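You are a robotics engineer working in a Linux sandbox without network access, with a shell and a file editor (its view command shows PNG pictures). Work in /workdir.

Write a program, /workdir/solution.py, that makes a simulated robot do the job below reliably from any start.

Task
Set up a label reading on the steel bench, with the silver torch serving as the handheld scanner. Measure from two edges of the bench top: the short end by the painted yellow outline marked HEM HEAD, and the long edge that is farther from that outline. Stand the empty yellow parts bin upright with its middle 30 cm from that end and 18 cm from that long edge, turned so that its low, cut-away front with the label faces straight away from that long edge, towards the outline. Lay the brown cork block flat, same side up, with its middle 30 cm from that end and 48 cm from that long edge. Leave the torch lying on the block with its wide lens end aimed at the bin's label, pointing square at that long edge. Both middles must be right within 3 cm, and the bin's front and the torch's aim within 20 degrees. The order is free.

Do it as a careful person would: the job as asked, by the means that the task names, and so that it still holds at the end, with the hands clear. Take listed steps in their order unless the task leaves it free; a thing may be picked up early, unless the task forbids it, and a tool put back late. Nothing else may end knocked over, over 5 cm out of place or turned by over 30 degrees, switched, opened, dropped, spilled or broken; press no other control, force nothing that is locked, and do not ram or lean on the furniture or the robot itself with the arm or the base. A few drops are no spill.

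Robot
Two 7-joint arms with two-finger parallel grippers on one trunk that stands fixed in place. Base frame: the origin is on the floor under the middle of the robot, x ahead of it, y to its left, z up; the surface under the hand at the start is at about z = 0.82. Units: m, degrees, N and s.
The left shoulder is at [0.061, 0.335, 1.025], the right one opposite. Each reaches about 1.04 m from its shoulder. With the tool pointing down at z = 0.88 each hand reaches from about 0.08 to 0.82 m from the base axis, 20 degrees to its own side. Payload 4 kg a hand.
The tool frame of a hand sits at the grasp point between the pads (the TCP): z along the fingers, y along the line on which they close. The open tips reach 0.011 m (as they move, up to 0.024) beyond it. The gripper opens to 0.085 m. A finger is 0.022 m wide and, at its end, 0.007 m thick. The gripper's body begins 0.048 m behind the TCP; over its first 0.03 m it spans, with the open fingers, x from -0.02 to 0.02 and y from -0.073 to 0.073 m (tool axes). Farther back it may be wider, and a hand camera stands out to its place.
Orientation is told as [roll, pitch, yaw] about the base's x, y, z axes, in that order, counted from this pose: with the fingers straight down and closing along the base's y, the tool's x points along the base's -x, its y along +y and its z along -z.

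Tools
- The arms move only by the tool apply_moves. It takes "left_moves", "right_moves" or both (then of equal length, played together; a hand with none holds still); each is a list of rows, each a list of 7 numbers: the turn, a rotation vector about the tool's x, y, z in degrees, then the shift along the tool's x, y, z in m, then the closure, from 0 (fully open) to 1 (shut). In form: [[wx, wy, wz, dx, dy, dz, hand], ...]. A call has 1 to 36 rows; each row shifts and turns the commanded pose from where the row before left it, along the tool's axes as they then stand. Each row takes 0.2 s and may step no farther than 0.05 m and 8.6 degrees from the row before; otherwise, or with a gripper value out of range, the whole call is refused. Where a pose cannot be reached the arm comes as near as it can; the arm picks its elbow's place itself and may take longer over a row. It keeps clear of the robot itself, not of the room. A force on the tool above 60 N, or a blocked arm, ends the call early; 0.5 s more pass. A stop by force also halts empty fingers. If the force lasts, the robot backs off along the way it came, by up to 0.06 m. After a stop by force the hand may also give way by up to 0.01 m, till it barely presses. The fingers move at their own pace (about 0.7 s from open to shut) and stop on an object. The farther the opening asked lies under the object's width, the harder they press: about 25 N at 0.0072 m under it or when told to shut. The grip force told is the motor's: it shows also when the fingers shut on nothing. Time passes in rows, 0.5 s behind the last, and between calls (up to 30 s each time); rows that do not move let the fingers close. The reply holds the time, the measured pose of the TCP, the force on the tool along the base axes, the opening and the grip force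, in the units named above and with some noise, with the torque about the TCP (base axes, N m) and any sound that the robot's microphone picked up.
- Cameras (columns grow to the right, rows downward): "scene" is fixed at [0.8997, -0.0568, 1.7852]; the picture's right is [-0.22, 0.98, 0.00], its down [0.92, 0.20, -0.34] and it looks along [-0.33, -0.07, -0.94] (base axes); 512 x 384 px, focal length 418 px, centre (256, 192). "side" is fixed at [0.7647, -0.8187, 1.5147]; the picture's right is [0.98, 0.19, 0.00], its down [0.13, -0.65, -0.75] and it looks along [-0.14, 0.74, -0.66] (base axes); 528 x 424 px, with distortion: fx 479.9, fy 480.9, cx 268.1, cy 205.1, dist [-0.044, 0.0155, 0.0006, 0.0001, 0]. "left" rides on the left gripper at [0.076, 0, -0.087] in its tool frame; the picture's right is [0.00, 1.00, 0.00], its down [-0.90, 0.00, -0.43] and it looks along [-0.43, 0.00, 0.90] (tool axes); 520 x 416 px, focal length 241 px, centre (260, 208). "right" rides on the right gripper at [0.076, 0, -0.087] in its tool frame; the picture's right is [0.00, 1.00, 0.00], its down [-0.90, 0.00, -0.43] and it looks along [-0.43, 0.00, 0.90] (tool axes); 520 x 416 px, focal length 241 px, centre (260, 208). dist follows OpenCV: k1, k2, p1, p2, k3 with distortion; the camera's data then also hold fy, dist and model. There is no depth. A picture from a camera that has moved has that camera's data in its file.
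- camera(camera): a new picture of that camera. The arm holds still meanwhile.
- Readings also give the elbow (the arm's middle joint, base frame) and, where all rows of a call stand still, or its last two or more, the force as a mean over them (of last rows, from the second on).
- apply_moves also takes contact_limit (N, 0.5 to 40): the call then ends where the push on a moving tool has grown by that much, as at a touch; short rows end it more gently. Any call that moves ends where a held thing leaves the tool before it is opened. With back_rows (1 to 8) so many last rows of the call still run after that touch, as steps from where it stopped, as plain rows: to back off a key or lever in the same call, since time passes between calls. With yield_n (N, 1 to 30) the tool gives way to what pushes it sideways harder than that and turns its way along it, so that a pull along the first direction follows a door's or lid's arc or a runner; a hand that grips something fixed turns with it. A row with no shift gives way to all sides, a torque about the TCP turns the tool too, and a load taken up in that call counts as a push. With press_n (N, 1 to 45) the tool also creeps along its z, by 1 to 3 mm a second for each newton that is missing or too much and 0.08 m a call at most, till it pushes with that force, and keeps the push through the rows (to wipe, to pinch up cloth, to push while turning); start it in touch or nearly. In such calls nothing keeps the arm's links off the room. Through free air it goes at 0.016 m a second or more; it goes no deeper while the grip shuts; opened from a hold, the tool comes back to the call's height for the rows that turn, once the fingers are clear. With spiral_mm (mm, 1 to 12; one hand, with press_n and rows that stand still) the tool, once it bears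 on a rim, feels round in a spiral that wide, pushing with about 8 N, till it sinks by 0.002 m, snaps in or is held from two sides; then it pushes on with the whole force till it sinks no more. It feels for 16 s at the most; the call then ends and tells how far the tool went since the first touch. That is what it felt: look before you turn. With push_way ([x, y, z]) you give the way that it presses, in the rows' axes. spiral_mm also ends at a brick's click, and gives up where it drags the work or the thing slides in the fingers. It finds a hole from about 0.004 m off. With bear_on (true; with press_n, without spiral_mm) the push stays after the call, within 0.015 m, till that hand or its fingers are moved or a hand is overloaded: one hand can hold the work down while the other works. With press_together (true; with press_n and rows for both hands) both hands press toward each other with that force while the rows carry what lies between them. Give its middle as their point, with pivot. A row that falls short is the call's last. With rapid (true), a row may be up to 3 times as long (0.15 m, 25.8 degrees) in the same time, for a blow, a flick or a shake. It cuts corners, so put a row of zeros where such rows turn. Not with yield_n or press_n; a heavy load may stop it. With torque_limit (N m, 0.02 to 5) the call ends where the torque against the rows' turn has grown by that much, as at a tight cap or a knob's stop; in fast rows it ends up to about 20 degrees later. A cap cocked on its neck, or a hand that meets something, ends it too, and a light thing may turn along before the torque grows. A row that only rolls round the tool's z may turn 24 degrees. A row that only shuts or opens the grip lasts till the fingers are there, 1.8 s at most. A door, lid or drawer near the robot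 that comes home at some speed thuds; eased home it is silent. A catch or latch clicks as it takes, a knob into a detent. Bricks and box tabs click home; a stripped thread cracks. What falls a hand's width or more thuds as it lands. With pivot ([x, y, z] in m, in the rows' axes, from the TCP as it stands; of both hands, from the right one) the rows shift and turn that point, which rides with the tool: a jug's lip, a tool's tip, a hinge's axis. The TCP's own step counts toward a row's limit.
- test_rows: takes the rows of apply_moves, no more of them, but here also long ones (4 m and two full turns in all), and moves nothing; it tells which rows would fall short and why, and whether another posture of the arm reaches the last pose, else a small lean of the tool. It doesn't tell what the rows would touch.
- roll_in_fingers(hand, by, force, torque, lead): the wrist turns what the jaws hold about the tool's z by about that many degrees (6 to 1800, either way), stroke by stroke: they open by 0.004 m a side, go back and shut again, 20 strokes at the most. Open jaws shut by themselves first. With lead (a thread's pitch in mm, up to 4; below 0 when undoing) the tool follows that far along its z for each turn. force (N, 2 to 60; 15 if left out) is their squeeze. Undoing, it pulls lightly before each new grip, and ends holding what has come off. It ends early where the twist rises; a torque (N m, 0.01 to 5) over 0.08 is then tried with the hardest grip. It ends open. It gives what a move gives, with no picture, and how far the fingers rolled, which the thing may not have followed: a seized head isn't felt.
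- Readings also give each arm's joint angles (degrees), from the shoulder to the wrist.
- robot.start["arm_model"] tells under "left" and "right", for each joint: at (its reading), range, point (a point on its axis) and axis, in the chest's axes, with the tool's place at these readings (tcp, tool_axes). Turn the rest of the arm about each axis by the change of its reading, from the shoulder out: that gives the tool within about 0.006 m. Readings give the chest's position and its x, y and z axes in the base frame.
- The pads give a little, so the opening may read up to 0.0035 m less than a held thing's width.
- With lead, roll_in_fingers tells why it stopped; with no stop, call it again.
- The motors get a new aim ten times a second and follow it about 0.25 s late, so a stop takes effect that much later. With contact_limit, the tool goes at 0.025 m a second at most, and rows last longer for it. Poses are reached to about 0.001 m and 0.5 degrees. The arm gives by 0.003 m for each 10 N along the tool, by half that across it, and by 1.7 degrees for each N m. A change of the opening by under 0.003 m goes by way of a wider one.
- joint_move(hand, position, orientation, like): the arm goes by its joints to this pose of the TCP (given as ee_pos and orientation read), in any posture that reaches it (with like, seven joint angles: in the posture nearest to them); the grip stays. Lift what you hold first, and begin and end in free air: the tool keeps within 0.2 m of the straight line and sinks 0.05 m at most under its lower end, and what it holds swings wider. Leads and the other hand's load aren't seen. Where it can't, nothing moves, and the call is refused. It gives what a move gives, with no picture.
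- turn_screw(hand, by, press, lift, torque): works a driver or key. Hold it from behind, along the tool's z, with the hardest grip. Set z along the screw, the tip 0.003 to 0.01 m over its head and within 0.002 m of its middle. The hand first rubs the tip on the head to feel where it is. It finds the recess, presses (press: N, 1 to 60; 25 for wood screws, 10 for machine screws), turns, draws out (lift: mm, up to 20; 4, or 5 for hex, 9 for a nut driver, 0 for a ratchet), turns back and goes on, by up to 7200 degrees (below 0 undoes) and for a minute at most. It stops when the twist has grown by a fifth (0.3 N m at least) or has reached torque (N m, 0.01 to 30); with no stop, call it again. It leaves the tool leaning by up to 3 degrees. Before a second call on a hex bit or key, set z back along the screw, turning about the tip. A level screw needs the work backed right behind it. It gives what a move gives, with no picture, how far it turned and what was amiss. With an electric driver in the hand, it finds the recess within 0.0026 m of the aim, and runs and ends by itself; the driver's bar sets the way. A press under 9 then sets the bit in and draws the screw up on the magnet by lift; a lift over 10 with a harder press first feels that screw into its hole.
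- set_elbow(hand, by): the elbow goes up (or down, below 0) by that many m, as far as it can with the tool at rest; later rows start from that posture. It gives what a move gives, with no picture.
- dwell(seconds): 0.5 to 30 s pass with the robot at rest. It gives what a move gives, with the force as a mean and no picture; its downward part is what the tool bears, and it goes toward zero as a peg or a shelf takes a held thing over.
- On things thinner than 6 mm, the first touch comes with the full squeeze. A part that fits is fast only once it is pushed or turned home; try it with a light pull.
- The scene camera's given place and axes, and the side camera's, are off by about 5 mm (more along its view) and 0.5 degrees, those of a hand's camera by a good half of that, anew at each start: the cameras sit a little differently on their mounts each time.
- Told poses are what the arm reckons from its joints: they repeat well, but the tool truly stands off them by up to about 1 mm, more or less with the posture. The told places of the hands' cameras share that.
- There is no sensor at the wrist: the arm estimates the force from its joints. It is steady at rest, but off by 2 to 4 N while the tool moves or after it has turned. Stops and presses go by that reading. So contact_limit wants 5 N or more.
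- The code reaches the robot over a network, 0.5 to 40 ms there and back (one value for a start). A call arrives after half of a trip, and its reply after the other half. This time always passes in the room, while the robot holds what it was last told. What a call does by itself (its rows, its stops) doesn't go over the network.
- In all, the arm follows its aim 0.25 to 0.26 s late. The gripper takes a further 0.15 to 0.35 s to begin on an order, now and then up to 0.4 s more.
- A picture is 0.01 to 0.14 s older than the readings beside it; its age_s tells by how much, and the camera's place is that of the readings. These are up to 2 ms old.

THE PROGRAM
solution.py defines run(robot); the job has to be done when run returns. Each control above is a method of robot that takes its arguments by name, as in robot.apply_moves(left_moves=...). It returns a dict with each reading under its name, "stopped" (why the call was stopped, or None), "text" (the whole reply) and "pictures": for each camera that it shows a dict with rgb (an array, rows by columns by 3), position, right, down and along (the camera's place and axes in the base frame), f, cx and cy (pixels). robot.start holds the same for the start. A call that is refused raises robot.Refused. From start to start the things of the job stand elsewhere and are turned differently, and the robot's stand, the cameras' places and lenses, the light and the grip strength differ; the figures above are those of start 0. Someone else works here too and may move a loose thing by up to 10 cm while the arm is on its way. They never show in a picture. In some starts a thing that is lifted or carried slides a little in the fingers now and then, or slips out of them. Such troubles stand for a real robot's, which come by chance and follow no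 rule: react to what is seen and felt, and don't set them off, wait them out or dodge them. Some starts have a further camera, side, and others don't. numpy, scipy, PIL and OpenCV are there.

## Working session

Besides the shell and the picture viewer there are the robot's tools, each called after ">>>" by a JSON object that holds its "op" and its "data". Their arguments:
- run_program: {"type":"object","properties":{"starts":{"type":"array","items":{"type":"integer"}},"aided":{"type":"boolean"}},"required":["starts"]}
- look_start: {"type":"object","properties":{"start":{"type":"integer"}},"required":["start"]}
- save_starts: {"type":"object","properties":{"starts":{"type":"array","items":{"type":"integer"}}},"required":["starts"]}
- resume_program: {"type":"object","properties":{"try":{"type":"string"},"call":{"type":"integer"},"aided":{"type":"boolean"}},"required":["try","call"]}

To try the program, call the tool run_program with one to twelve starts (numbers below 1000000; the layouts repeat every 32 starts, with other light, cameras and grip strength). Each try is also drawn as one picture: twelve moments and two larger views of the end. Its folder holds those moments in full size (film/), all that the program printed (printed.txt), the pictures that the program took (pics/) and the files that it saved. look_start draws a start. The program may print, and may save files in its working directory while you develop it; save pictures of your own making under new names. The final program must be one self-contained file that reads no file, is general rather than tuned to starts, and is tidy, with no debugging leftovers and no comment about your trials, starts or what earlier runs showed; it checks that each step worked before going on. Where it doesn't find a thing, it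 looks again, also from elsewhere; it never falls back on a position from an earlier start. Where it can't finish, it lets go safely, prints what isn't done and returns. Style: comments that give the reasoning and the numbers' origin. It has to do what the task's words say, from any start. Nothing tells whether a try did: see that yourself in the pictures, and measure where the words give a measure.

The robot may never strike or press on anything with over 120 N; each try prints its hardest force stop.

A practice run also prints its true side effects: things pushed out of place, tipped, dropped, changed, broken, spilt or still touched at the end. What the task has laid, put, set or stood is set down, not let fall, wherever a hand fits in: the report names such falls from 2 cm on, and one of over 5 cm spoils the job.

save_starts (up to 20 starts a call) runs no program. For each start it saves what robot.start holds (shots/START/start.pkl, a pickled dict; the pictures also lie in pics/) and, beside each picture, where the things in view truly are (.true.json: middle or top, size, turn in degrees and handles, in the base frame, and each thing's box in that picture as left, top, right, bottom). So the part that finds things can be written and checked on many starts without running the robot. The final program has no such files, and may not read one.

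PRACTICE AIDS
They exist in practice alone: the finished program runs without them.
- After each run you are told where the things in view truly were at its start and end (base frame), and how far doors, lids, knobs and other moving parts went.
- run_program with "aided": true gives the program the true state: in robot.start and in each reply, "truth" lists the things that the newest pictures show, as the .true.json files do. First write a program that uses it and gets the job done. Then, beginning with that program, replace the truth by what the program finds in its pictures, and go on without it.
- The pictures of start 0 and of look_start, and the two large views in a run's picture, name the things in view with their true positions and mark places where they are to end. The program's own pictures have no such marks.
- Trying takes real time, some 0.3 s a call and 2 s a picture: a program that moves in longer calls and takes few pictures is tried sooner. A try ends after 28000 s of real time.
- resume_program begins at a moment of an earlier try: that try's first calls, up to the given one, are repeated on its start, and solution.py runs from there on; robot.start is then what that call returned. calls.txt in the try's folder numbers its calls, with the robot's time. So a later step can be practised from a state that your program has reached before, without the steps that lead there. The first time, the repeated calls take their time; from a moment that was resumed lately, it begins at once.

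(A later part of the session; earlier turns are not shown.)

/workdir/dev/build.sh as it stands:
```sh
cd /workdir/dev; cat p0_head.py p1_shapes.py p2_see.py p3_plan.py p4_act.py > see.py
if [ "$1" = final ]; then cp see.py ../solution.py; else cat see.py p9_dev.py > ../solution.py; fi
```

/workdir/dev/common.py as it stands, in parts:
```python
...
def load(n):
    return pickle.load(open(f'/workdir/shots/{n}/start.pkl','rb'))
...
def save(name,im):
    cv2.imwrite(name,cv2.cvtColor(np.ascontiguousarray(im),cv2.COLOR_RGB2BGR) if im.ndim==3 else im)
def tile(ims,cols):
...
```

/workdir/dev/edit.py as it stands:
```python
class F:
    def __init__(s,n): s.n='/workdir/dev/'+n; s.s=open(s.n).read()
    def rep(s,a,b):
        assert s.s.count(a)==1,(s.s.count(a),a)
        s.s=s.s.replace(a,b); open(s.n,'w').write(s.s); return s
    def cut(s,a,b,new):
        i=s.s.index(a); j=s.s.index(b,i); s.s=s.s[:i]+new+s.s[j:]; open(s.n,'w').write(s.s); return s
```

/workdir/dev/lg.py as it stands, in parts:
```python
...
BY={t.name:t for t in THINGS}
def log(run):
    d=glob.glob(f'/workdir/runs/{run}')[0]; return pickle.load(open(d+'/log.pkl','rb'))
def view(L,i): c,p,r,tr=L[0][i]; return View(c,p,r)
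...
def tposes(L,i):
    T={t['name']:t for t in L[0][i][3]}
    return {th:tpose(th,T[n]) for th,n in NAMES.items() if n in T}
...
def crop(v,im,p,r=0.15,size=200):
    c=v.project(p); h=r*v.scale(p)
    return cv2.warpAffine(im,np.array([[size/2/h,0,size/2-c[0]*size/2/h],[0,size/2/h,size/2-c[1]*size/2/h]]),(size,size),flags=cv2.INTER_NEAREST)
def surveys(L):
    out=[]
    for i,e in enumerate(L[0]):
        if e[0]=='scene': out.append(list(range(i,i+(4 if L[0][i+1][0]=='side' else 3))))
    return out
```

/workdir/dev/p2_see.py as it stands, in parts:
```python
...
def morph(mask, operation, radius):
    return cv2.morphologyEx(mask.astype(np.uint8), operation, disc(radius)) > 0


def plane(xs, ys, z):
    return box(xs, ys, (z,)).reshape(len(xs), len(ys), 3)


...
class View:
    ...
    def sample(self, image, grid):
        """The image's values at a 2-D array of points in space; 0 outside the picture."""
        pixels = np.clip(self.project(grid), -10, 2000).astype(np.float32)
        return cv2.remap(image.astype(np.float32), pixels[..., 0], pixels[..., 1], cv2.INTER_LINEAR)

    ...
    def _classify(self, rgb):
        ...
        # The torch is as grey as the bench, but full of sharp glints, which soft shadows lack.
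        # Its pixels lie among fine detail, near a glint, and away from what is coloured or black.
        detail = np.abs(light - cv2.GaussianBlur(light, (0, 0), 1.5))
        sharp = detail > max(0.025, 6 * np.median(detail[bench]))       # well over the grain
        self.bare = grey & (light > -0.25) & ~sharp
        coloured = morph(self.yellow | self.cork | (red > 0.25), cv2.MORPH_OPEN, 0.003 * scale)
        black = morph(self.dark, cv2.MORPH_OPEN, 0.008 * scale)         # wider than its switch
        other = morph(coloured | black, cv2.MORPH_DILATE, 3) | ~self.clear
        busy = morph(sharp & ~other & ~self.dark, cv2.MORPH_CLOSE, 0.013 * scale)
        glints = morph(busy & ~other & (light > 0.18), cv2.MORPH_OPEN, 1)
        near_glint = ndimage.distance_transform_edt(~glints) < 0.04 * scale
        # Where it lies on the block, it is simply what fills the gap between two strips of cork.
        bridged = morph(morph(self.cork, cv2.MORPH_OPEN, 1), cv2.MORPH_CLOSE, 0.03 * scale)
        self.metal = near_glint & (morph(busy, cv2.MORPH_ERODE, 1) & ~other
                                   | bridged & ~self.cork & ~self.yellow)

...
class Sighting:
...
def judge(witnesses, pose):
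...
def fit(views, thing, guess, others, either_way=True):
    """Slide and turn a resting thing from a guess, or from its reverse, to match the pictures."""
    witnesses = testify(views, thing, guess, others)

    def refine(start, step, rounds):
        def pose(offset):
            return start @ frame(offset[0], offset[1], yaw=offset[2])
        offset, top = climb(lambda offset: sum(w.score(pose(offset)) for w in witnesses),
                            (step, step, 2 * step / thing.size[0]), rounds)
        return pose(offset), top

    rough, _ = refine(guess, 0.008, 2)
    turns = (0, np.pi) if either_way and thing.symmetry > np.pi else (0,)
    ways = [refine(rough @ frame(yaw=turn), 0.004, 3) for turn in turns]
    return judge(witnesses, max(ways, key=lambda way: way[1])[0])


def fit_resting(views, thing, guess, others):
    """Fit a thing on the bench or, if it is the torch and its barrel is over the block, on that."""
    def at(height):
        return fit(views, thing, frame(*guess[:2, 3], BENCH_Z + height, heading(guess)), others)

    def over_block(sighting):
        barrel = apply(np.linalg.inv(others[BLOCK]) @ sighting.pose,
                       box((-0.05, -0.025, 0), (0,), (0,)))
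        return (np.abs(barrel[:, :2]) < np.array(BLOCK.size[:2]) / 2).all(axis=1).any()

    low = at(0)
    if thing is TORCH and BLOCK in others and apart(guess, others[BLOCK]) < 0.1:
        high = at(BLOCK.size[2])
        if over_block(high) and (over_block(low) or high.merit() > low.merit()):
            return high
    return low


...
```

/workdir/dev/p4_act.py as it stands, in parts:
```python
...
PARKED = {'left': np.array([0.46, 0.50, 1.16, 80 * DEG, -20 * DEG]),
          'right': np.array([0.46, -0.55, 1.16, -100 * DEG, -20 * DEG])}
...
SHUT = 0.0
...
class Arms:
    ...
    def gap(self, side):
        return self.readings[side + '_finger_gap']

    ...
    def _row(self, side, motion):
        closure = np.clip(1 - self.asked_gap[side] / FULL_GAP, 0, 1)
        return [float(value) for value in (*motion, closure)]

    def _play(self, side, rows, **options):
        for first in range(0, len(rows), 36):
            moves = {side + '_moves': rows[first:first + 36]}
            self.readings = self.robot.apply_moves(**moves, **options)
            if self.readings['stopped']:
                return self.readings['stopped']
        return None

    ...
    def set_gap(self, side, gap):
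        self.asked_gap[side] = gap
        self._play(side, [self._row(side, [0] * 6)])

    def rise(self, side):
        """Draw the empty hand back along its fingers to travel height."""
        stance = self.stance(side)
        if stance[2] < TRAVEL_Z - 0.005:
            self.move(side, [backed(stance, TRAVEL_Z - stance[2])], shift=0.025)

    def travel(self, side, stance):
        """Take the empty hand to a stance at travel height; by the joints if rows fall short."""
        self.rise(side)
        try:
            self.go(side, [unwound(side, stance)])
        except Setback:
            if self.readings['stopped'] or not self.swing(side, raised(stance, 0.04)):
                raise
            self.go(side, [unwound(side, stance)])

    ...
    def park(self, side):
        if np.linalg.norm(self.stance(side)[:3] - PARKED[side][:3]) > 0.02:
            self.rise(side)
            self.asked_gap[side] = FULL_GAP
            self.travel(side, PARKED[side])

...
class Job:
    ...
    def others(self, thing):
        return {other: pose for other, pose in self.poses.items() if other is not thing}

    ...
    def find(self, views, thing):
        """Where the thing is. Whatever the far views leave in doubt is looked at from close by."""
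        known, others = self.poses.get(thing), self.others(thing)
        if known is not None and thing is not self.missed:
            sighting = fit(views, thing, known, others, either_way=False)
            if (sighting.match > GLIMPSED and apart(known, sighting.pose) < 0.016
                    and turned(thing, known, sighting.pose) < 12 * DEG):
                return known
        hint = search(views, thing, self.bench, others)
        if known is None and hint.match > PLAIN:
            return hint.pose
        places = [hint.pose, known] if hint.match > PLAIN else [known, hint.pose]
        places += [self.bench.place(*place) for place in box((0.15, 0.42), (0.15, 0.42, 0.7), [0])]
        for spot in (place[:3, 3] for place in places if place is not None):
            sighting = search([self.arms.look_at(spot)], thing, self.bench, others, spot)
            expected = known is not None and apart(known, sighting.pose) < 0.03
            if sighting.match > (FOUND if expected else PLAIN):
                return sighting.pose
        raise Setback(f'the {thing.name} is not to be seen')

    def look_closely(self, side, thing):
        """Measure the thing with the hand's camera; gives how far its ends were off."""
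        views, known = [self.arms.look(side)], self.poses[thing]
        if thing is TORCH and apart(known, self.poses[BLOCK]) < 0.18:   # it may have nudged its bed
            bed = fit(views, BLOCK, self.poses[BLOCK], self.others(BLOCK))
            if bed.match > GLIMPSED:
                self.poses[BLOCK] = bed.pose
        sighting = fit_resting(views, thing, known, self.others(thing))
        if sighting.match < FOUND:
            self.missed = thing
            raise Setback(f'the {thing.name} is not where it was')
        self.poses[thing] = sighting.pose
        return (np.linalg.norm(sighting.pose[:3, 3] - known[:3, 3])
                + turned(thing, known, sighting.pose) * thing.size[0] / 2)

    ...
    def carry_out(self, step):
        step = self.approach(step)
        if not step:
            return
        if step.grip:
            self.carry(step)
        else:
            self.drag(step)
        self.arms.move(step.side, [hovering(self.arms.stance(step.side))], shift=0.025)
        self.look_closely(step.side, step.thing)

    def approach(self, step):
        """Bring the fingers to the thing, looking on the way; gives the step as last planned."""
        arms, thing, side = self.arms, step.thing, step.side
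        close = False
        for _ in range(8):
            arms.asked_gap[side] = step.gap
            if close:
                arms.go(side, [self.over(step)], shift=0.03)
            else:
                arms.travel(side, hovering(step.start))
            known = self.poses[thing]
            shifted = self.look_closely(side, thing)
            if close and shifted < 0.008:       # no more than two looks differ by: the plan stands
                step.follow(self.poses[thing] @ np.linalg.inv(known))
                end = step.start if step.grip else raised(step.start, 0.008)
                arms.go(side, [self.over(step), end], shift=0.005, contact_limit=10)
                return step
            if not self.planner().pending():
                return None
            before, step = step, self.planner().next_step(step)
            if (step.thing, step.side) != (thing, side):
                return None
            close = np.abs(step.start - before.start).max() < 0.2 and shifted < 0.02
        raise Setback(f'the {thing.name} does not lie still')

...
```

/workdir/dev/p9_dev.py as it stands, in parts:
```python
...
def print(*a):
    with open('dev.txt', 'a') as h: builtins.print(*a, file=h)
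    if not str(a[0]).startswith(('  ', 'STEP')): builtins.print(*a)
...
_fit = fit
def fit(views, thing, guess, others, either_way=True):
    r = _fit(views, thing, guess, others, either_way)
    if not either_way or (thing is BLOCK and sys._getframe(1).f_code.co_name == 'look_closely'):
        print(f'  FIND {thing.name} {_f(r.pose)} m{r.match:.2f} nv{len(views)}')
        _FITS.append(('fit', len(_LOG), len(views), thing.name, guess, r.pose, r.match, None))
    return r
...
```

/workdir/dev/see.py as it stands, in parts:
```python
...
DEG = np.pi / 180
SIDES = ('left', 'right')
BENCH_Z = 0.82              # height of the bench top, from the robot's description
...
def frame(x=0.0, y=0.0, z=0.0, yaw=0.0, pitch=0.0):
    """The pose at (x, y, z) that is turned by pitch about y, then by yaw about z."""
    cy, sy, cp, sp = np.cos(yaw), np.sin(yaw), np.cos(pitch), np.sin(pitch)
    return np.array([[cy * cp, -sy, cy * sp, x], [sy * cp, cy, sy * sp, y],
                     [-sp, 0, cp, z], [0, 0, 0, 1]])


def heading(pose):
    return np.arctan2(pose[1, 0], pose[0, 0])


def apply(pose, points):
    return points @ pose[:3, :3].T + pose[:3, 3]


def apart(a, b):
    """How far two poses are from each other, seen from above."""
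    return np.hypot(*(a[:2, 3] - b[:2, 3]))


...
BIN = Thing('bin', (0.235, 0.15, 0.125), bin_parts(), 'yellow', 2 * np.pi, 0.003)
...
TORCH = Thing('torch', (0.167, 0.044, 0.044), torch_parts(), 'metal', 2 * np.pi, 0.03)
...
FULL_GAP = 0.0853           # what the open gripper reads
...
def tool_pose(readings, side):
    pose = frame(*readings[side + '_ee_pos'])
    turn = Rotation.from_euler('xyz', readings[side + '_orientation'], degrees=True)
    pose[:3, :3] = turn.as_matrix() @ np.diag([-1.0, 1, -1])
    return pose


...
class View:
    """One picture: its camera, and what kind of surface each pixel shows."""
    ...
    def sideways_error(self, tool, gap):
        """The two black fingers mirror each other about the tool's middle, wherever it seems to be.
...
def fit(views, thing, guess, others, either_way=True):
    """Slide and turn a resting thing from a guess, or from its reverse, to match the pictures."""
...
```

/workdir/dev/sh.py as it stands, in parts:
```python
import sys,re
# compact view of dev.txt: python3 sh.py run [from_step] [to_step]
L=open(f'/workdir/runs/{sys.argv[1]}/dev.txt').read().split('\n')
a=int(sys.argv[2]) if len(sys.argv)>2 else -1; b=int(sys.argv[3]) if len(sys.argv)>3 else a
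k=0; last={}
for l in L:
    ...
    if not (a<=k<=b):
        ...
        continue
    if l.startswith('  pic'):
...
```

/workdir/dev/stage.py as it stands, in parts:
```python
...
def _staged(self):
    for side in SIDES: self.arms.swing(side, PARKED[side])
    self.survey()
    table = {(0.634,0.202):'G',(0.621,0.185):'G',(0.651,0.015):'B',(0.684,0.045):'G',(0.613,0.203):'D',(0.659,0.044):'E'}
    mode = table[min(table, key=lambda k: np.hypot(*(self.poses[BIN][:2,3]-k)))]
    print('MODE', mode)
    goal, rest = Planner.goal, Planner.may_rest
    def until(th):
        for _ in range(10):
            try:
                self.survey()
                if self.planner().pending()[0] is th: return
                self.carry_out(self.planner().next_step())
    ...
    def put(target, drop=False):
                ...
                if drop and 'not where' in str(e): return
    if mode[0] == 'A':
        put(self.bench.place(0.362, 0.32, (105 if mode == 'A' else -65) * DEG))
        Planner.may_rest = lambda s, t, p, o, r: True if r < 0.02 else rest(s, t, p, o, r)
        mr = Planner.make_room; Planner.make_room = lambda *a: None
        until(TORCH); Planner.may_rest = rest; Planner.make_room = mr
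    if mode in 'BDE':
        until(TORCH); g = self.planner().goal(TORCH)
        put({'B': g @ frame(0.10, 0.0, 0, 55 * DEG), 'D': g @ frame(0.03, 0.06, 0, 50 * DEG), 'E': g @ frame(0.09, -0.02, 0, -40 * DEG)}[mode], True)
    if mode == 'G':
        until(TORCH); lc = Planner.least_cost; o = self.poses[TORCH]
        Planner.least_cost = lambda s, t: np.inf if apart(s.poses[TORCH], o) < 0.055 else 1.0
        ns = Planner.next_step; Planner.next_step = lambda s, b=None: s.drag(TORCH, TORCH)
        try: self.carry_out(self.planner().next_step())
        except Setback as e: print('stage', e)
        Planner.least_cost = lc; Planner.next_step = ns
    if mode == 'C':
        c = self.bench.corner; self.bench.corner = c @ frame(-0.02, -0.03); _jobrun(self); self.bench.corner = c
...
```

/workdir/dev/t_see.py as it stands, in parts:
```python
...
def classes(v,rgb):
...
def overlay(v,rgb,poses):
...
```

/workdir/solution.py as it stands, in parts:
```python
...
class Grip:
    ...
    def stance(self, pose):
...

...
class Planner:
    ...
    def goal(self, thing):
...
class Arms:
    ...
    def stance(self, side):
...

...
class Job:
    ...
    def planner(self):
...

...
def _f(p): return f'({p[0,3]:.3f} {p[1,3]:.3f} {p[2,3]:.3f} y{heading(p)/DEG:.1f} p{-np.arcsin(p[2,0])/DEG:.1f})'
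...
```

View /workdir/dev/t.png

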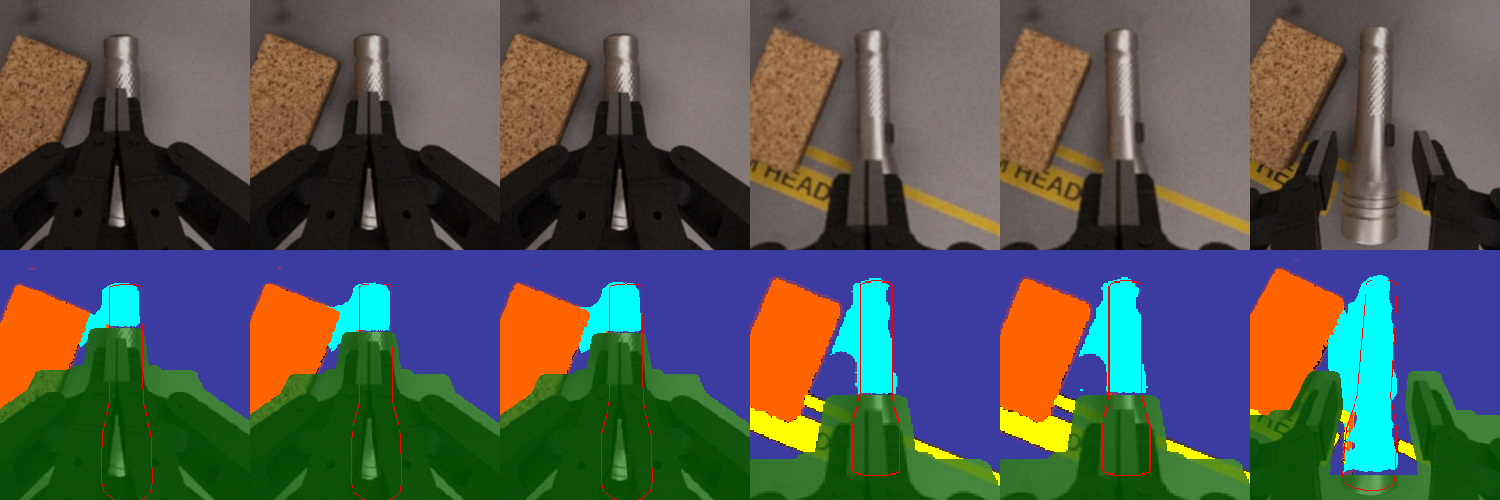

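```bash
cd /workdir/dev; export OMP_NUM_THREADS=1 OPENBLAS_NUM_THREADS=1; cat > e.py <<'EOF'
from edit import F
f=F('p4_act.py')
f.rep("""        self.asked_gap[side] = gap
        self._play(side, [self._row(side, [0] * 6)])
""","""        if gap != self.asked_gap[side]:
            self.asked_gap[side] = gap
            self._play(side, [self._row(side, [0] * 6)])
""")
f.rep("""        \"\"\"Take the empty hand to a stance at travel height; by the joints if rows fall short.\"\"\"
        self.rise(side)
""","""        \"\"\"Take the open hand to a stance at travel height; by the joints if rows fall short.\"\"\"
        self.rise(side)
        self.set_gap(side, FULL_GAP)
""")
f.rep("""            self.rise(side)
            self.asked_gap[side] = FULL_GAP
            self.travel(side, PARKED[side])""","""            self.travel(side, PARKED[side])""")
f.rep("""        self.look_closely(step.side, step.thing)
""","""        self.arms.set_gap(step.side, FULL_GAP)
        self.look_closely(step.side, step.thing)
""")
f.rep("""            arms.asked_gap[side] = step.gap
            if close:
""","""            if close:
                arms.set_gap(side, step.gap)
""")
f.rep("""            shifted = self.look_closely(side, thing)
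""","""            hidden = close and step.gap == SHUT         # behind the fingers
            shifted = 0.0 if hidden else self.look_closely(side, thing)
""")
EOF
python3 e.py; sh build.sh; cat > mk.py <<'EOF'
from lg import *
C=[]
for d in sorted(glob.glob('/workdir/runs/00[89]*')+glob.glob('/workdir/runs/01[012]*')):
    L=log(os.path.basename(d)); seen=set()
    for nm,n,nv,th,guess,pose,m,oth in L[1]:
        if nm=='fit_resting' and th=='torch' and nv==1 and n not in seen:
            c,p,r,tr=L[0][n-1]; T=tposes(L,n-1)
            if TORCH not in T or apart(T[TORCH],guess)>0.03 or r[c+'_finger_gap']<0.01: continue
            seen.add(n); tp=T[TORCH]; tp[2,3]=0.85 if [t for t in tr if t['name']=='torch'][0]['centre'][2]>0.856 else 0.82
            C.append((d.split('/')[-1].replace('_start',':')+f'/{n-1}',c,p,{k:v for k,v in r.items() if k.startswith(SIDES)},tp,oth))
pickle.dump(C,open('close.pkl','wb')); print(len(C))
EOF
python3 mk.py; cat > t9.py <<'EOF'
from lg import *
from multiprocessing import Pool
C=pickle.load(open('close.pkl','rb'))
def one(k):
    nm,c,p,r,tp,oth=C[k]; v=View(c,p,r); oth={BY[a]:b for a,b in oth.items()}
    e=v.sideways_error(tool_pose(r,c),r[c+'_finger_gap'])
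    if e[0]<0.5: v.position-=tool_pose(r,c)[:3,1]*e[1]
    a=fit([v],TORCH,tp,oth,False); b=fit([v],TORCH,tp@frame(yaw=np.pi),oth,False); o=np.linalg.inv(tp)@a.pose
    return nm,k,a.score/max(b.score,1),a.match,o[0,3]*1000,o[1,3]*1000,heading(o)/DEG
if __name__=='__main__':
    R=Pool(2).map(one,range(len(C))); X=np.array([r[2:] for r in R])
    print('ratio pct',np.percentile(X[:,0],[1,5,10,50]).round(2),'match',np.percentile(X[:,1],[0,1,5,50]).round(2),'rms',np.sqrt((X[:,2:]**2).mean(0)).round(2),'max',np.abs(X[:,2:]).max(0).round(1))
    print(*['%s#%d %.2f m%.2f;'%r[:4] for r in sorted(R,key=lambda r:r[2])[:8]])
EOF
time python3 t9.py
```

```text
289
ratio pct [1.01 1.07 1.1  1.28] match [0.66 0.7  0.78 0.9 ] rms [2.68 2.04 1.7 ] max [9.  6.  4.8]
012:8/76#281 0.96 m0.70; 012:19/82#252 0.97 m0.68; 012:19/85#254 1.00 m0.81; 012:19/80#251 1.01 m0.80; 011:19/48#197 1.01 m0.78; 012:19/93#256 1.01 m0.67; 011:19/53#198 1.03 m0.75; 011:19/54#199 1.04 m0.66;
real	0m16.588s
user	0m28.746s
sys	0m3.405s
```

```bash
cd /workdir/dev; export OMP_NUM_THREADS=1 OPENBLAS_NUM_THREADS=1; cat > t10.py <<'EOF'
from lg import *
C=pickle.load(open('close.pkl','rb')); a=[];b=[];c2=[]
for k in map(int,sys.argv[1:]):
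    nm,c,p,r,tp,oth=C[k]; v=View(c,p,r); q=tp[:3,3]+(0,0,.02)
    a.append(crop(v,p['rgb'],q,.11,220)); b.append(crop(v,overlay(v,classes(v,p['rgb']),{TORCH:tp}),q,.11,220)); c2.append(crop(v,np.dstack([v.bare*255]*3).astype('u1'),q,.11,220))
save('t.png',tile(a+b+c2,len(a)))
EOF
python3 t10.py 281 252 254 197 256 199
```

```text
(no output)
```

View /workdir/dev/t.png

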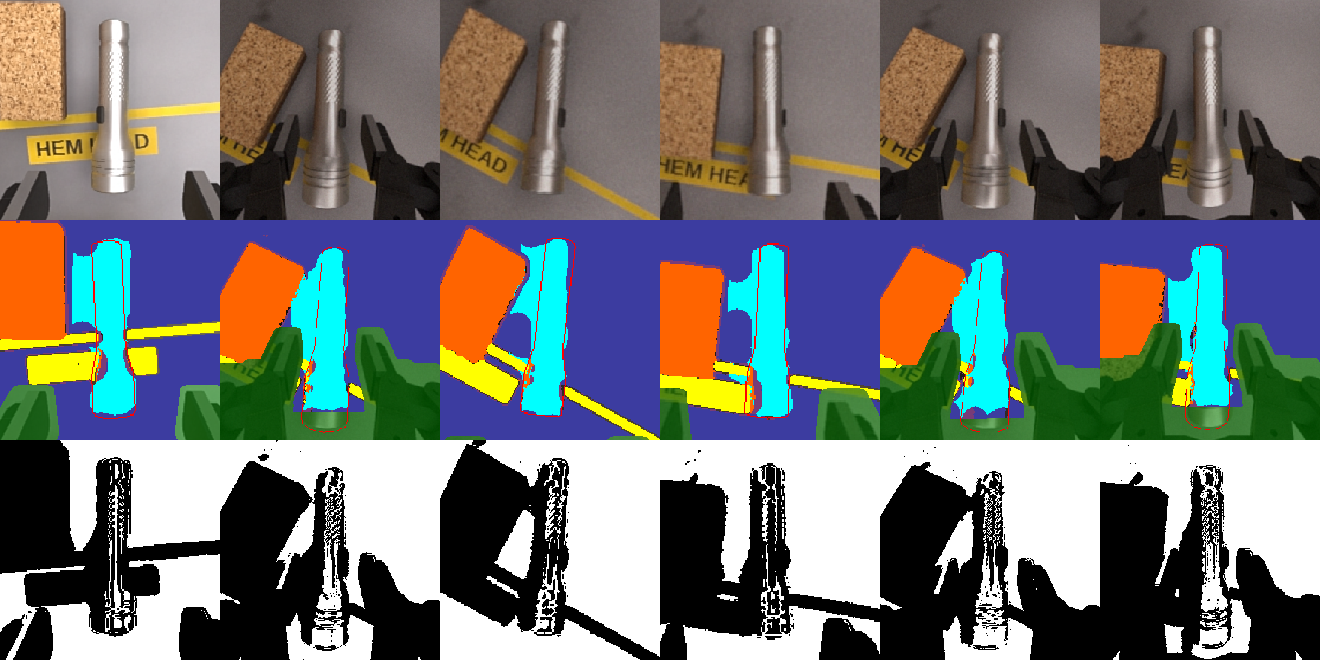

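```bash
cd /workdir/dev; export OMP_NUM_THREADS=1 OPENBLAS_NUM_THREADS=1; cp p2_see.py /tmp/p2.py
try() { cp /tmp/p2.py p2_see.py; python3 -c "
from edit import F
f=F('p2_see.py')
$1"; sh build.sh; echo "## $2"; python3 t9.py; }
A='f.rep("busy = morph(sharp & ~other & ~self.dark,","busy = morph(sharp & ~morph(other, cv2.MORPH_DILATE, RR) & ~self.dark,")'
B='f.rep("morph(view.yellow, cv2.MORPH_DILATE, 3) & ~own","morph(view.yellow | view.cork & ~morph(view.cork, cv2.MORPH_OPEN, 3), cv2.MORPH_DILATE, 3) & ~own")'
try "${A/RR/2}" "band 2"; try "${A/RR/4}" "band 4"; try "${A/RR/2}; $B" "band 2 + thin cork"; cp /tmp/p2.py p2_see.py
```

```text
## band 2
ratio pct [1.02 1.09 1.12 1.28] match [0.6  0.66 0.77 0.9 ] rms [2.72 2.02 1.63] max [9.  8.  4.1]
012:19/93#256 0.99 m0.60; 010:59/31#177 1.00 m0.77; 012:19/82#252 1.01 m0.63; 008:6/61#63 1.02 m0.77; 011:19/54#199 1.05 m0.66; 008:13/50#11 1.06 m0.79; 008:5/54#54 1.06 m0.80; 011:19/48#197 1.06 m0.79;
## band 4
ratio pct [1.01 1.09 1.12 1.28] match [0.54 0.59 0.72 0.89] rms [2.75 2.1  1.62] max [ 9.  12.   4.1]
010:59/31#177 0.94 m0.71; 012:19/93#256 0.97 m0.58; 012:19/82#252 0.98 m0.61; 008:6/61#63 1.02 m0.74; 011:19/54#199 1.03 m0.59; 011:19/48#197 1.06 m0.77; 010:37/37#140 1.07 m0.74; 008:13/50#11 1.07 m0.78;
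## band 2 + thin cork
ratio pct [1.02 1.09 1.12 1.29] match [0.61 0.68 0.78 0.9 ] rms [2.72 1.99 1.58] max [9.  6.1 4.1]
010:59/31#177 1.01 m0.79; 012:19/93#256 1.01 m0.61; 008:6/61#63 1.02 m0.78; 012:19/82#252 1.02 m0.65; 008:5/54#54 1.06 m0.80; 008:13/50#11 1.07 m0.81; 011:30/36#208 1.07 m0.82; 011:19/54#199 1.08 m0.68;
```

```bash
cd /workdir/dev; export OMP_NUM_THREADS=1 OPENBLAS_NUM_THREADS=1; cat > e.py <<'EOF'
from edit import F
f=F('p2_see.py')
f.rep("""        busy = morph(sharp & ~other & ~self.dark, cv2.MORPH_CLOSE, 0.013 * scale)
""","""        edges = morph(other, cv2.MORPH_DILATE, 1) | self.dark
        busy = morph(sharp & ~edges, cv2.MORPH_CLOSE, 0.013 * scale)
""")
EOF
python3 e.py; sh build.sh; python3 t9.py; cat > t11.py <<'EOF'
from lg import *
from multiprocessing import Pool
C=pickle.load(open('close.pkl','rb'))
def kn(v,g,pose):
    s=v.sample(g,apply(pose,plane(np.arange(-0.042,-0.017,0.001),np.arange(-0.008,0.009,0.002),0.022)))
    d=np.abs(np.diff(s,axis=0)); d2=np.abs(s[4:]+s[:-4]-2*s[2:-2])
    return np.array([d.mean(),np.median(d.mean(1)),d2.mean(),np.median(d2.mean(1))])
def one(k):
    nm,c,p,r,tp,oth=C[k]; v=View(c,p,r); oth={BY[a]:b for a,b in oth.items()}
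    a=fit([v],TORCH,tp,oth,False); b=fit([v],TORCH,tp@frame(yaw=np.pi),oth,False)
    g=np.log(cv2.GaussianBlur(p['rgb'][...,1].astype('f4'),(0,0),0.8)+4)
    return (nm,k,a.score/max(b.score,1),*(kn(v,g,a.pose)/kn(v,g,b.pose)))
if __name__=='__main__':
    R=Pool(2).map(one,range(len(C))); X=np.array([r[2:] for r in R])
    print(np.percentile(X,[0,1,5,10,50],axis=0).round(2).T)
    for j in (2,6): print(*['%s#%d %.2f k%.1f %.1f %.1f %.1f;'%r for r in sorted(R,key=lambda r:r[j])[:8]])
EOF
python3 t11.py
```

```text
ratio pct [1.03 1.08 1.11 1.28] match [0.6  0.71 0.78 0.9 ] rms [2.7  2.05 1.68] max [9.  8.  4.1]
012:19/93#256 0.98 m0.60; 012:19/82#252 0.98 m0.64; 008:6/61#63 1.01 m0.78; 012:8/76#281 1.03 m0.78; 010:59/31#177 1.03 m0.80; 011:19/54#199 1.03 m0.65; 008:13/50#11 1.05 m0.80; 011:19/48#197 1.06 m0.81;
[[0.98 1.03 1.08 1.12 1.28]
 [0.22 0.25 0.37 0.42 1.01]
 [0.24 0.3  0.45 0.54 1.49]
 [0.28 0.31 0.45 0.6  1.71]
 [0.34 0.38 0.54 0.91 3.44]]
012:19/82#252 0.98 k0.4 0.6 0.5 0.5; 012:19/93#256 0.98 k0.6 0.6 0.7 0.7; 008:6/61#63 1.03 k1.1 1.2 1.9 3.0; 012:8/76#281 1.03 k1.5 1.7 3.8 5.2; 010:59/31#177 1.04 k0.5 0.5 0.4 0.5; 008:13/50#11 1.04 k0.5 0.5 0.8 1.0; 011:19/54#199 1.05 k0.5 0.7 0.5 0.5; 011:19/48#197 1.06 k0.6 0.7 1.2 1.5;
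008:5/51#52 1.24 k0.3 0.4 0.3 0.3; 012:19/78#250 1.26 k0.3 0.2 0.3 0.3; 012:19/56#245 1.21 k0.3 0.2 0.3 0.4; 012:19/40#243 1.20 k0.3 0.3 0.3 0.4; 008:20/41#20 1.11 k0.3 0.4 0.4 0.4; 012:19/71#248 1.30 k0.4 0.4 0.4 0.4; 008:20/38#18 1.34 k0.2 0.4 0.3 0.4; 012:19/46#244 1.20 k0.3 0.3 0.3 0.4;
```

```bash
cd /workdir/dev; export OMP_NUM_THREADS=1 OPENBLAS_NUM_THREADS=1; cat > t12.py <<'EOF'
from lg import *
C=pickle.load(open('close.pkl','rb')); ims=[]
for k in (252,256,63,281,177,11,199,52,250,20,18,100,120,140,160,200):
    nm,c,p,r,tp,oth=C[k]; v=View(c,p,r); oth={BY[a]:b for a,b in oth.items()}
    a=fit([v],TORCH,tp,oth,False)
    g=apply(a.pose,plane(np.arange(-0.09,0.09,0.0005),np.arange(-0.025,0.025,0.0005),0.022)).transpose(1,0,2)
    im=np.ascontiguousarray(v.sample(p['rgb'],g).astype('u1'))
    for x in range(20,360,40): im[:6,x]=(255,0,0)
    im[:12,180]=(0,255,0); ims.append(im)
save('t.png',tile(ims,4))
EOF
python3 t12.py
```

```text
(no output)
```

View /workdir/dev/t.png

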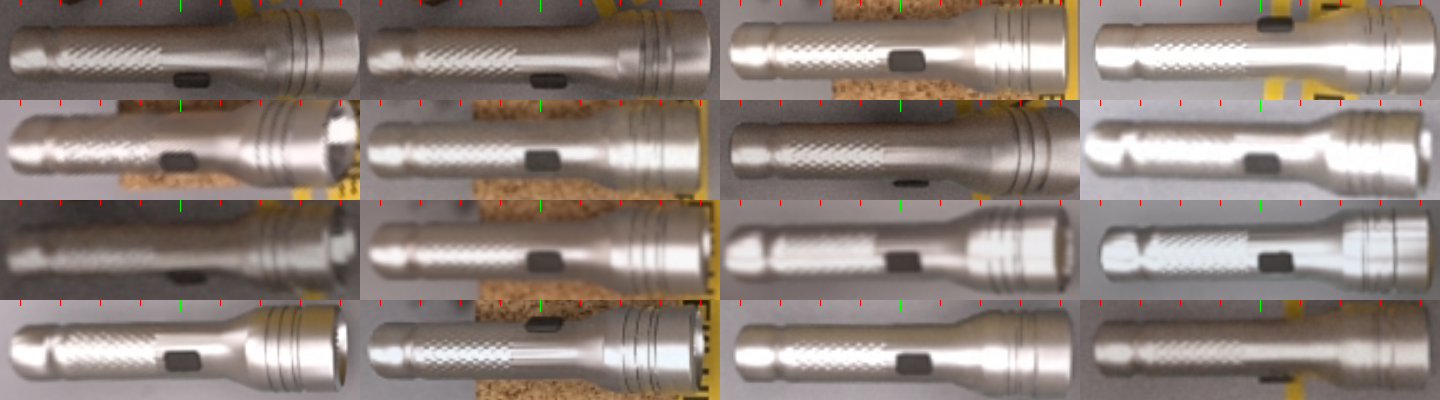

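```bash
cd /workdir/dev; export OMP_NUM_THREADS=1 OPENBLAS_NUM_THREADS=1; cat > t13.py <<'EOF'
from lg import *
from multiprocessing import Pool
def one(d):
    L=log(os.path.basename(d)); out=[]; S=surveys(L)
    def ratio(ids,th):
        T={}
        for i in range(ids[-1]+1): T.update(tposes(L,i))
        V=[view(L,i) for i in ids]; tp=T.pop(th); tp[2,3]=0.85 if tp[2,3]>0.835 else .82
        a=fit(V,th,tp,T,False); b=fit(V,th,tp@frame(yaw=np.pi),T,False); return a.score/max(b.score,1)
    ns=lambda ids:[i for i in ids if L[0][i][0]!='side']
    out+=[('bin first',ratio(ns(S[0]),BIN),d),('bin last',ratio(ns(S[-1]),BIN),d),('torch first',ratio(ns(S[0]),TORCH),d),('torch last',ratio(ns(S[-1]),TORCH),d)]
    for j,n in enumerate([n for nm,n,nv,th,*_ in L[1] if nm=='fit_resting' and th=='bin' and nv==1][:3]): out.append((f'bin close{j}',ratio([n-1],BIN),d))
    return out
if __name__=='__main__':
    R=sum(Pool(2).map(one,sorted(glob.glob('/workdir/runs/00[89]*')+glob.glob('/workdir/runs/010*'))),[])
    for k in sorted({r[0] for r in R}): v=sorted(r[1] for r in R if r[0]==k); print(k,np.round(v[:5],3),np.median(v).round(2))
EOF
python3 t13.py
```

```text
bin close0 [1.026 1.036 1.037 1.038 1.038] 1.04
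bin close1 [1.028 1.028 1.028 1.03  1.03 ] 1.03
bin close2 [1.033 1.033 1.034 1.037 1.037] 1.04
bin first [1.053 1.06  1.069 1.071 1.076] 1.12
bin last [1.007 1.013 1.017 1.017 1.018] 1.03
torch first [1.104 1.129 1.147 1.153 1.154] 1.2
torch last [0.669 1.066 1.079 1.111 1.133] 1.26
```

```bash
cd /workdir/dev; export OMP_NUM_THREADS=1 OPENBLAS_NUM_THREADS=1; cat > e.py <<'EOF'
from edit import F
f=F('p2_see.py')
f.rep('''def fit(views, thing, guess, others, either_way=True):
    """Slide and turn a resting thing from a guess, or from its reverse, to match the pictures."""
''','''def fit(views, thing, guess, others, bias=0.0):
    """Slide and turn a resting thing from a guess to match the pictures.

    It is taken to face the other way if that scores higher by more than the share given as bias.
    """
''')
f.cut("    turns = (0, np.pi) if either_way","def fit_resting","""    best, top = refine(rough, 0.004, 3)
    if thing.symmetry > np.pi:
        reverse, score = refine(rough @ frame(yaw=np.pi), 0.004, 3)
        if score - top > bias * abs(top):
            best = reverse
    return judge(witnesses, best)


""")
f.rep("def fit_resting(views, thing, guess, others):","def fit_resting(views, thing, guess, others, bias=0.0):")
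f.rep("""        return fit(views, thing, frame(*guess[:2, 3], BENCH_Z + height, heading(guess)), others)
""","""        start = frame(*guess[:2, 3], BENCH_Z + height, heading(guess))
        return fit(views, thing, start, others, bias)
""")
f=F('p4_act.py')
f.rep("sighting = fit(views, thing, known, others, either_way=False)","sighting = fit(views, thing, known, others, bias=1.0)   # close looks tell its front")
f.rep("""        sighting = fit_resting(views, thing, known, self.others(thing))
""","""        # Front and back differ by 4 % of the bin's outline and by 24 % of the torch's. Less than a
        # quarter of that is no reason to doubt which way it faces.
        bias = 0.06 if thing is TORCH else 0.01
        sighting = fit_resting(views, thing, known, self.others(thing), bias)
""")
f=F('p9_dev.py')
f.rep("def fit(views, thing, guess, others, either_way=True):\n    r = _fit(views, thing, guess, others, either_way)\n    if not either_way or","def fit(views, thing, guess, others, bias=0.0):\n    r = _fit(views, thing, guess, others, bias)\n    if bias == 1 or")
EOF
python3 e.py; sed -i 's/,False)/,9)/g' t9.py t11.py t12.py t13.py; sh build.sh; python3 sh.py 012_start8 8 12 | grep -E "STEP|pic|fit_resting|Look" | cut -c1-130
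```

```text
8 STEP block right draw lean27 yaw24 h0.000 to (0.805 0.033 y-0.5)
pic64 right bin[0.482 0.001 0.882]y90.0t0 block[0.785 0.004 0.835]y175.0t0 torch[0.759 -0.039 0.84]y178.0t72
  fit_resting block (0.785 -0.001 y-0.5) -> (0.787 0.002 y-5.7) m0.97 s221
9 STEP block left draw lean21 yaw-24 h0.000 to (0.810 0.035 y-5.7)
  fit_resting block (0.787 0.002 y-5.7) -> (0.783 0.003 y-5.7) m0.98 s238
  fit_resting block (0.783 0.003 y-5.7) -> (0.783 0.004 y-5.7) m0.99 s290
pic71 left block[0.808 0.035 0.835]y175.0t0
  fit_resting block (0.806 0.035 y-5.7) -> (0.807 0.037 y-5.7) m0.93 s216
10 STEP torch right  lean18 yaw-5 h0.020 to (0.763 -0.121 y179.5)
  fit_resting torch (0.758 -0.045 y175.5) -> (0.756 -0.038 y-4.5) m0.72 s162
11 STEP torch left  lean31 yaw-5 h0.020 to (0.683 -0.161 y-90.5)
  fit_resting torch (0.756 -0.038 y-4.5) -> (0.757 -0.041 y175.5) m0.76 s134
12 STEP torch right  lean18 yaw-5 h0.020 to (0.763 -0.121 y179.5)
  fit_resting torch (0.757 -0.041 y175.5) -> (0.762 -0.042 y175.5) m0.87 s159
  fit_resting torch (0.762 -0.042 y175.5) -> (0.759 -0.042 y174.1) m0.79 s189
pic88 right torch[0.763 -0.118 0.84]y-177.0t72
  fit_resting torch (0.763 -0.121 y179.5) -> (0.767 -0.122 y178.8) m0.94 s183
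```

```bash
cd /workdir/dev; python3 - <<'EOF'
from edit import F
f=F('stage.py')
f.cut("    table = {","    mode = table","    table = {(0.634,0.202):'R',(0.621,0.185):'R',(0.651,0.015):'B',(0.684,0.045):'E',(0.613,0.203):'D',(0.659,0.044):'E'}\n")
f.rep("'E': g @ frame(0.09, -0.02, 0, -40 * DEG)","'E': g @ frame(0.04, 0.045, 0, -15 * DEG)")
f.rep("    if mode == 'G':","""    if mode == 'R':
        until(TORCH); g = self.planner().goal(TORCH)
        put(g @ frame(0.01, 0, 0, np.pi))
        self.poses[TORCH] = self.poses[TORCH] @ frame(yaw=np.pi)
        side = min(SIDES, key=lambda s: abs(self.arms.stance(s)[1]))
        self.look_closely(side, TORCH); print('believed reversed; now', _f(self.poses[TORCH]))
    if mode == 'G':""")
EOF
sh build.sh; cat stage.py >> ../solution.py
```

```text
(no output)
```

>>> {"op": "run_program", "data": {"starts": [11,55,8,60,19], "aided": true}}

```text
start 11: the program ran to its end; ended at 213 s after 134 calls; force stops 0; side effects: none; picture: runs/013_start11/film.png
truly, at the start (base frame, m): parts bin middle [0.634, 0.202, 0.882], turned 50.0 degrees; sanding block middle [0.734, -0.119, 0.835], turned -90.0 degrees; torch middle [0.521, -0.237, 0.842], turned 86.0 degrees; cross screwdriver middle [0.417, -0.45, 0.835], turned -90.0 degrees; 58 mm bevelled hem roller middle [0.61, -0.38, 0.845], turned -90.0 degrees; 50 mm bevelled hem roller middle [0.61, -0.453, 0.845], turned -90.0 degrees
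truly, at the end (base frame, m): parts bin middle [0.431, -0.001, 0.882], turned 90.0 degrees; sanding block middle [0.73, -0.001, 0.835], turned -180.0 degrees; torch middle [0.742, 0.001, 0.871], turned 179.0 degrees; 50 mm flat hem roller middle [0.61, -0.527, 0.845], turned -90.0 degrees; cross screwdriver middle [0.417, -0.45, 0.835], turned -90.0 degrees; 50 mm bevelled hem roller middle [0.61, -0.453, 0.845], turned -90.0 degrees; locating pin middle [0.61, -0.709, 0.868], turned -90.0 degrees; roller rack middle [0.61, -0.49, 0.843], turned -90.0 degrees; 58 mm bevelled hem roller middle [0.61, -0.38, 0.845], turned -90.0 degrees; pin block middle [0.61, -0.765, 0.837], turned -90.0 degrees
MODE R
believed reversed; now (0.731 0.005 0.850 y-1.4 p-0.0)
STAGED
The bin, the block and the torch are in place.

start 55: the program crashed; ended at 113 s after 74 calls; force stops 0; side effects: none; picture: runs/013_start55/film.png
truly, at the start (base frame, m): parts bin middle [0.621, 0.185, 0.882], turned 50.0 degrees; sanding block middle [0.683, -0.205, 0.835], turned -90.0 degrees; torch middle [0.456, -0.149, 0.842], turned 132.0 degrees; cross screwdriver middle [0.492, -0.45, 0.835], turned -90.0 degrees; 58 mm bevelled hem roller middle [0.66, -0.38, 0.845], turned -90.0 degrees
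truly, at the end (base frame, m): parts bin middle [0.481, -0.002, 0.882], turned 90.0 degrees; sanding block middle [0.78, -0.002, 0.835], turned -180.0 degrees; torch middle [0.479, -0.162, 0.842], turned 179.0 degrees; cross screwdriver middle [0.492, -0.45, 0.835], turned -90.0 degrees; 50 mm flat hem roller middle [0.66, -0.527, 0.845], turned -90.0 degrees; 50 mm bevelled hem roller middle [0.66, -0.453, 0.845], turned -90.0 degrees; locating pin middle [0.66, -0.709, 0.868], turned -90.0 degrees; roller rack middle [0.66, -0.49, 0.843], turned -90.0 degrees; 58 mm bevelled hem roller middle [0.66, -0.38, 0.845], turned -90.0 degrees; pin block middle [0.66, -0.765, 0.837], turned -90.0 degrees
MODE R
Traceback (most recent call last):
  File "solution.py", line 1445, in run
    try: _run(_Spy(robot))
         ~~~~^^^^^^^^^^^^^
  File "solution.py", line 1386, in run
    job.run()
    ~~~~~~~^^
  File "solution.py", line 1492, in _staged
    self.look_closely(side, TORCH); print('believed reversed; now', _f(self.poses[TORCH]))
    ~~~~~~~~~~~~~~~~~^^^^^^^^^^^^^
  File "solution.py", line 1283, in look_closely
    raise Setback(f'the {thing.name} is not where it was')
<run_path>.Setback: the torch is not where it was

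start 8: the program ran to its end; ended at 501 s after 312 calls; force stops 0; side effects: none; picture: runs/013_start8/film.png
truly, at the start (base frame, m): parts bin middle [0.651, 0.015, 0.882], turned 50.0 degrees; sanding block middle [0.562, -0.188, 0.835], turned -90.0 degrees; torch middle [0.455, -0.265, 0.842], turned 87.0 degrees; cross screwdriver middle [0.4, -0.489, 0.835], turned -90.0 degrees; 58 mm bevelled hem roller middle [0.66, -0.38, 0.845], turned -90.0 degrees; 50 mm bevelled hem roller middle [0.66, -0.453, 0.845], turned -90.0 degrees
truly, at the end (base frame, m): parts bin middle [0.481, 0.002, 0.882], turned 90.0 degrees; sanding block middle [0.785, -0.001, 0.835], turned -179.0 degrees; torch middle [0.793, 0.0, 0.871], turned 179.0 degrees; cross screwdriver middle [0.4, -0.489, 0.835], turned -90.0 degrees; 50 mm flat hem roller middle [0.66, -0.527, 0.845], turned -90.0 degrees; 50 mm bevelled hem roller middle [0.66, -0.453, 0.845], turned -90.0 degrees; roller rack middle [0.66, -0.49, 0.843], turned -90.0 degrees; 58 mm bevelled hem roller middle [0.66, -0.38, 0.845], turned -90.0 degrees
MODE B
STAGED
Looking again: the fingers do not hold the torch as they should.
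Stopped: the things did not stay in place. Not in place: torch.

start 60: the program ran to its end; ended at 236 s after 150 calls; force stops 0; side effects: none; picture: runs/013_start60/film.png
truly, at the start (base frame, m): parts bin middle [0.684, 0.045, 0.882], turned 50.0 degrees; sanding block middle [0.715, -0.176, 0.835], turned -90.0 degrees; torch middle [0.586, -0.323, 0.842], turned -96.0 degrees; cross screwdriver middle [0.45, -0.588, 0.835], turned -90.0 degrees; 58 mm bevelled hem roller middle [0.71, -0.43, 0.845], turned -90.0 degrees; 50 mm bevelled hem roller middle [0.71, -0.503, 0.845], turned -90.0 degrees; roller rack middle [0.71, -0.54, 0.843], turned -90.0 degrees; 50 mm flat hem roller middle [0.71, -0.577, 0.845], turned -90.0 degrees
truly, at the end (base frame, m): parts bin middle [0.527, -0.046, 0.882], turned 90.0 degrees; sanding block middle [0.836, -0.047, 0.835], turned 180.0 degrees; torch middle [0.846, -0.047, 0.871], turned 179.0 degrees; cross screwdriver middle [0.45, -0.588, 0.835], turned -90.0 degrees; 50 mm flat hem roller middle [0.71, -0.577, 0.845], turned -90.0 degrees; 50 mm bevelled hem roller middle [0.71, -0.503, 0.845], turned -90.0 degrees; roller rack middle [0.71, -0.54, 0.843], turned -90.0 degrees; 58 mm bevelled hem roller middle [0.71, -0.43, 0.845], turned -90.0 degrees; locating pin middle [0.71, -0.759, 0.868], turned -90.0 degrees
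MODE E
stage the fingers do not hold the block as they should
STAGED
The bin, the block and the torch are in place.

start 19: the program ran to its end; ended at 445 s after 283 calls; force stops 0; side effects: none; picture: runs/013_start19/film.png
truly, at the start (base frame, m): parts bin middle [0.613, 0.203, 0.882], turned 50.0 degrees; sanding block middle [0.68, -0.037, 0.835], turned -90.0 degrees; torch middle [0.515, -0.205, 0.842], turned -71.0 degrees; cross screwdriver middle [0.4, -0.446, 0.835], turned -90.0 degrees; 58 mm bevelled hem roller middle [0.66, -0.33, 0.845], turned -90.0 degrees; 50 mm bevelled hem roller middle [0.66, -0.403, 0.845], turned -90.0 degrees
truly, at the end (base frame, m): parts bin middle [0.48, 0.04, 0.882], turned 90.0 degrees; sanding block middle [0.803, 0.095, 0.835], turned 160.0 degrees; torch middle [0.771, 0.031, 0.839], turned 169.0 degrees; cross screwdriver middle [0.4, -0.446, 0.835], turned -90.0 degrees; locating pin middle [0.66, -0.659, 0.868], turned -90.0 degrees; 50 mm flat hem roller middle [0.66, -0.477, 0.845], turned -90.0 degrees; 50 mm bevelled hem roller middle [0.66, -0.403, 0.845], turned -90.0 degrees; roller rack middle [0.66, -0.44, 0.843], turned -90.0 degrees; pin block middle [0.66, -0.715, 0.837], turned -90.0 degrees; 58 mm bevelled hem roller middle [0.66, -0.33, 0.845], turned -90.0 degrees
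MODE D
STAGED
Looking again: the torch is not under the fingertips.
Looking again: the fingers do not hold the torch as they should.
Looking again: the fingers do not hold the torch as they should.
Looking again: the fingers do not hold the torch as they should.
Looking again: the fingers do not hold the torch as they should.
Looking again: the fingers do not hold the torch as they should.
Looking again: the fingers do not hold the torch as they should.
Looking again: the fingers do not hold the torch as they should.
Looking again: the fingers do not hold the torch as they should.
Looking again: the fingers do not hold the torch as they should.
Looking again: there is no clear way to move the block.
Looking again: there is no clear way to move the block.
Looking again: there is no clear way to move the block.
Looking again: there is no clear way to move the block.
Stopped: there is no clear way to move the block. Not in place: block, torch.
```

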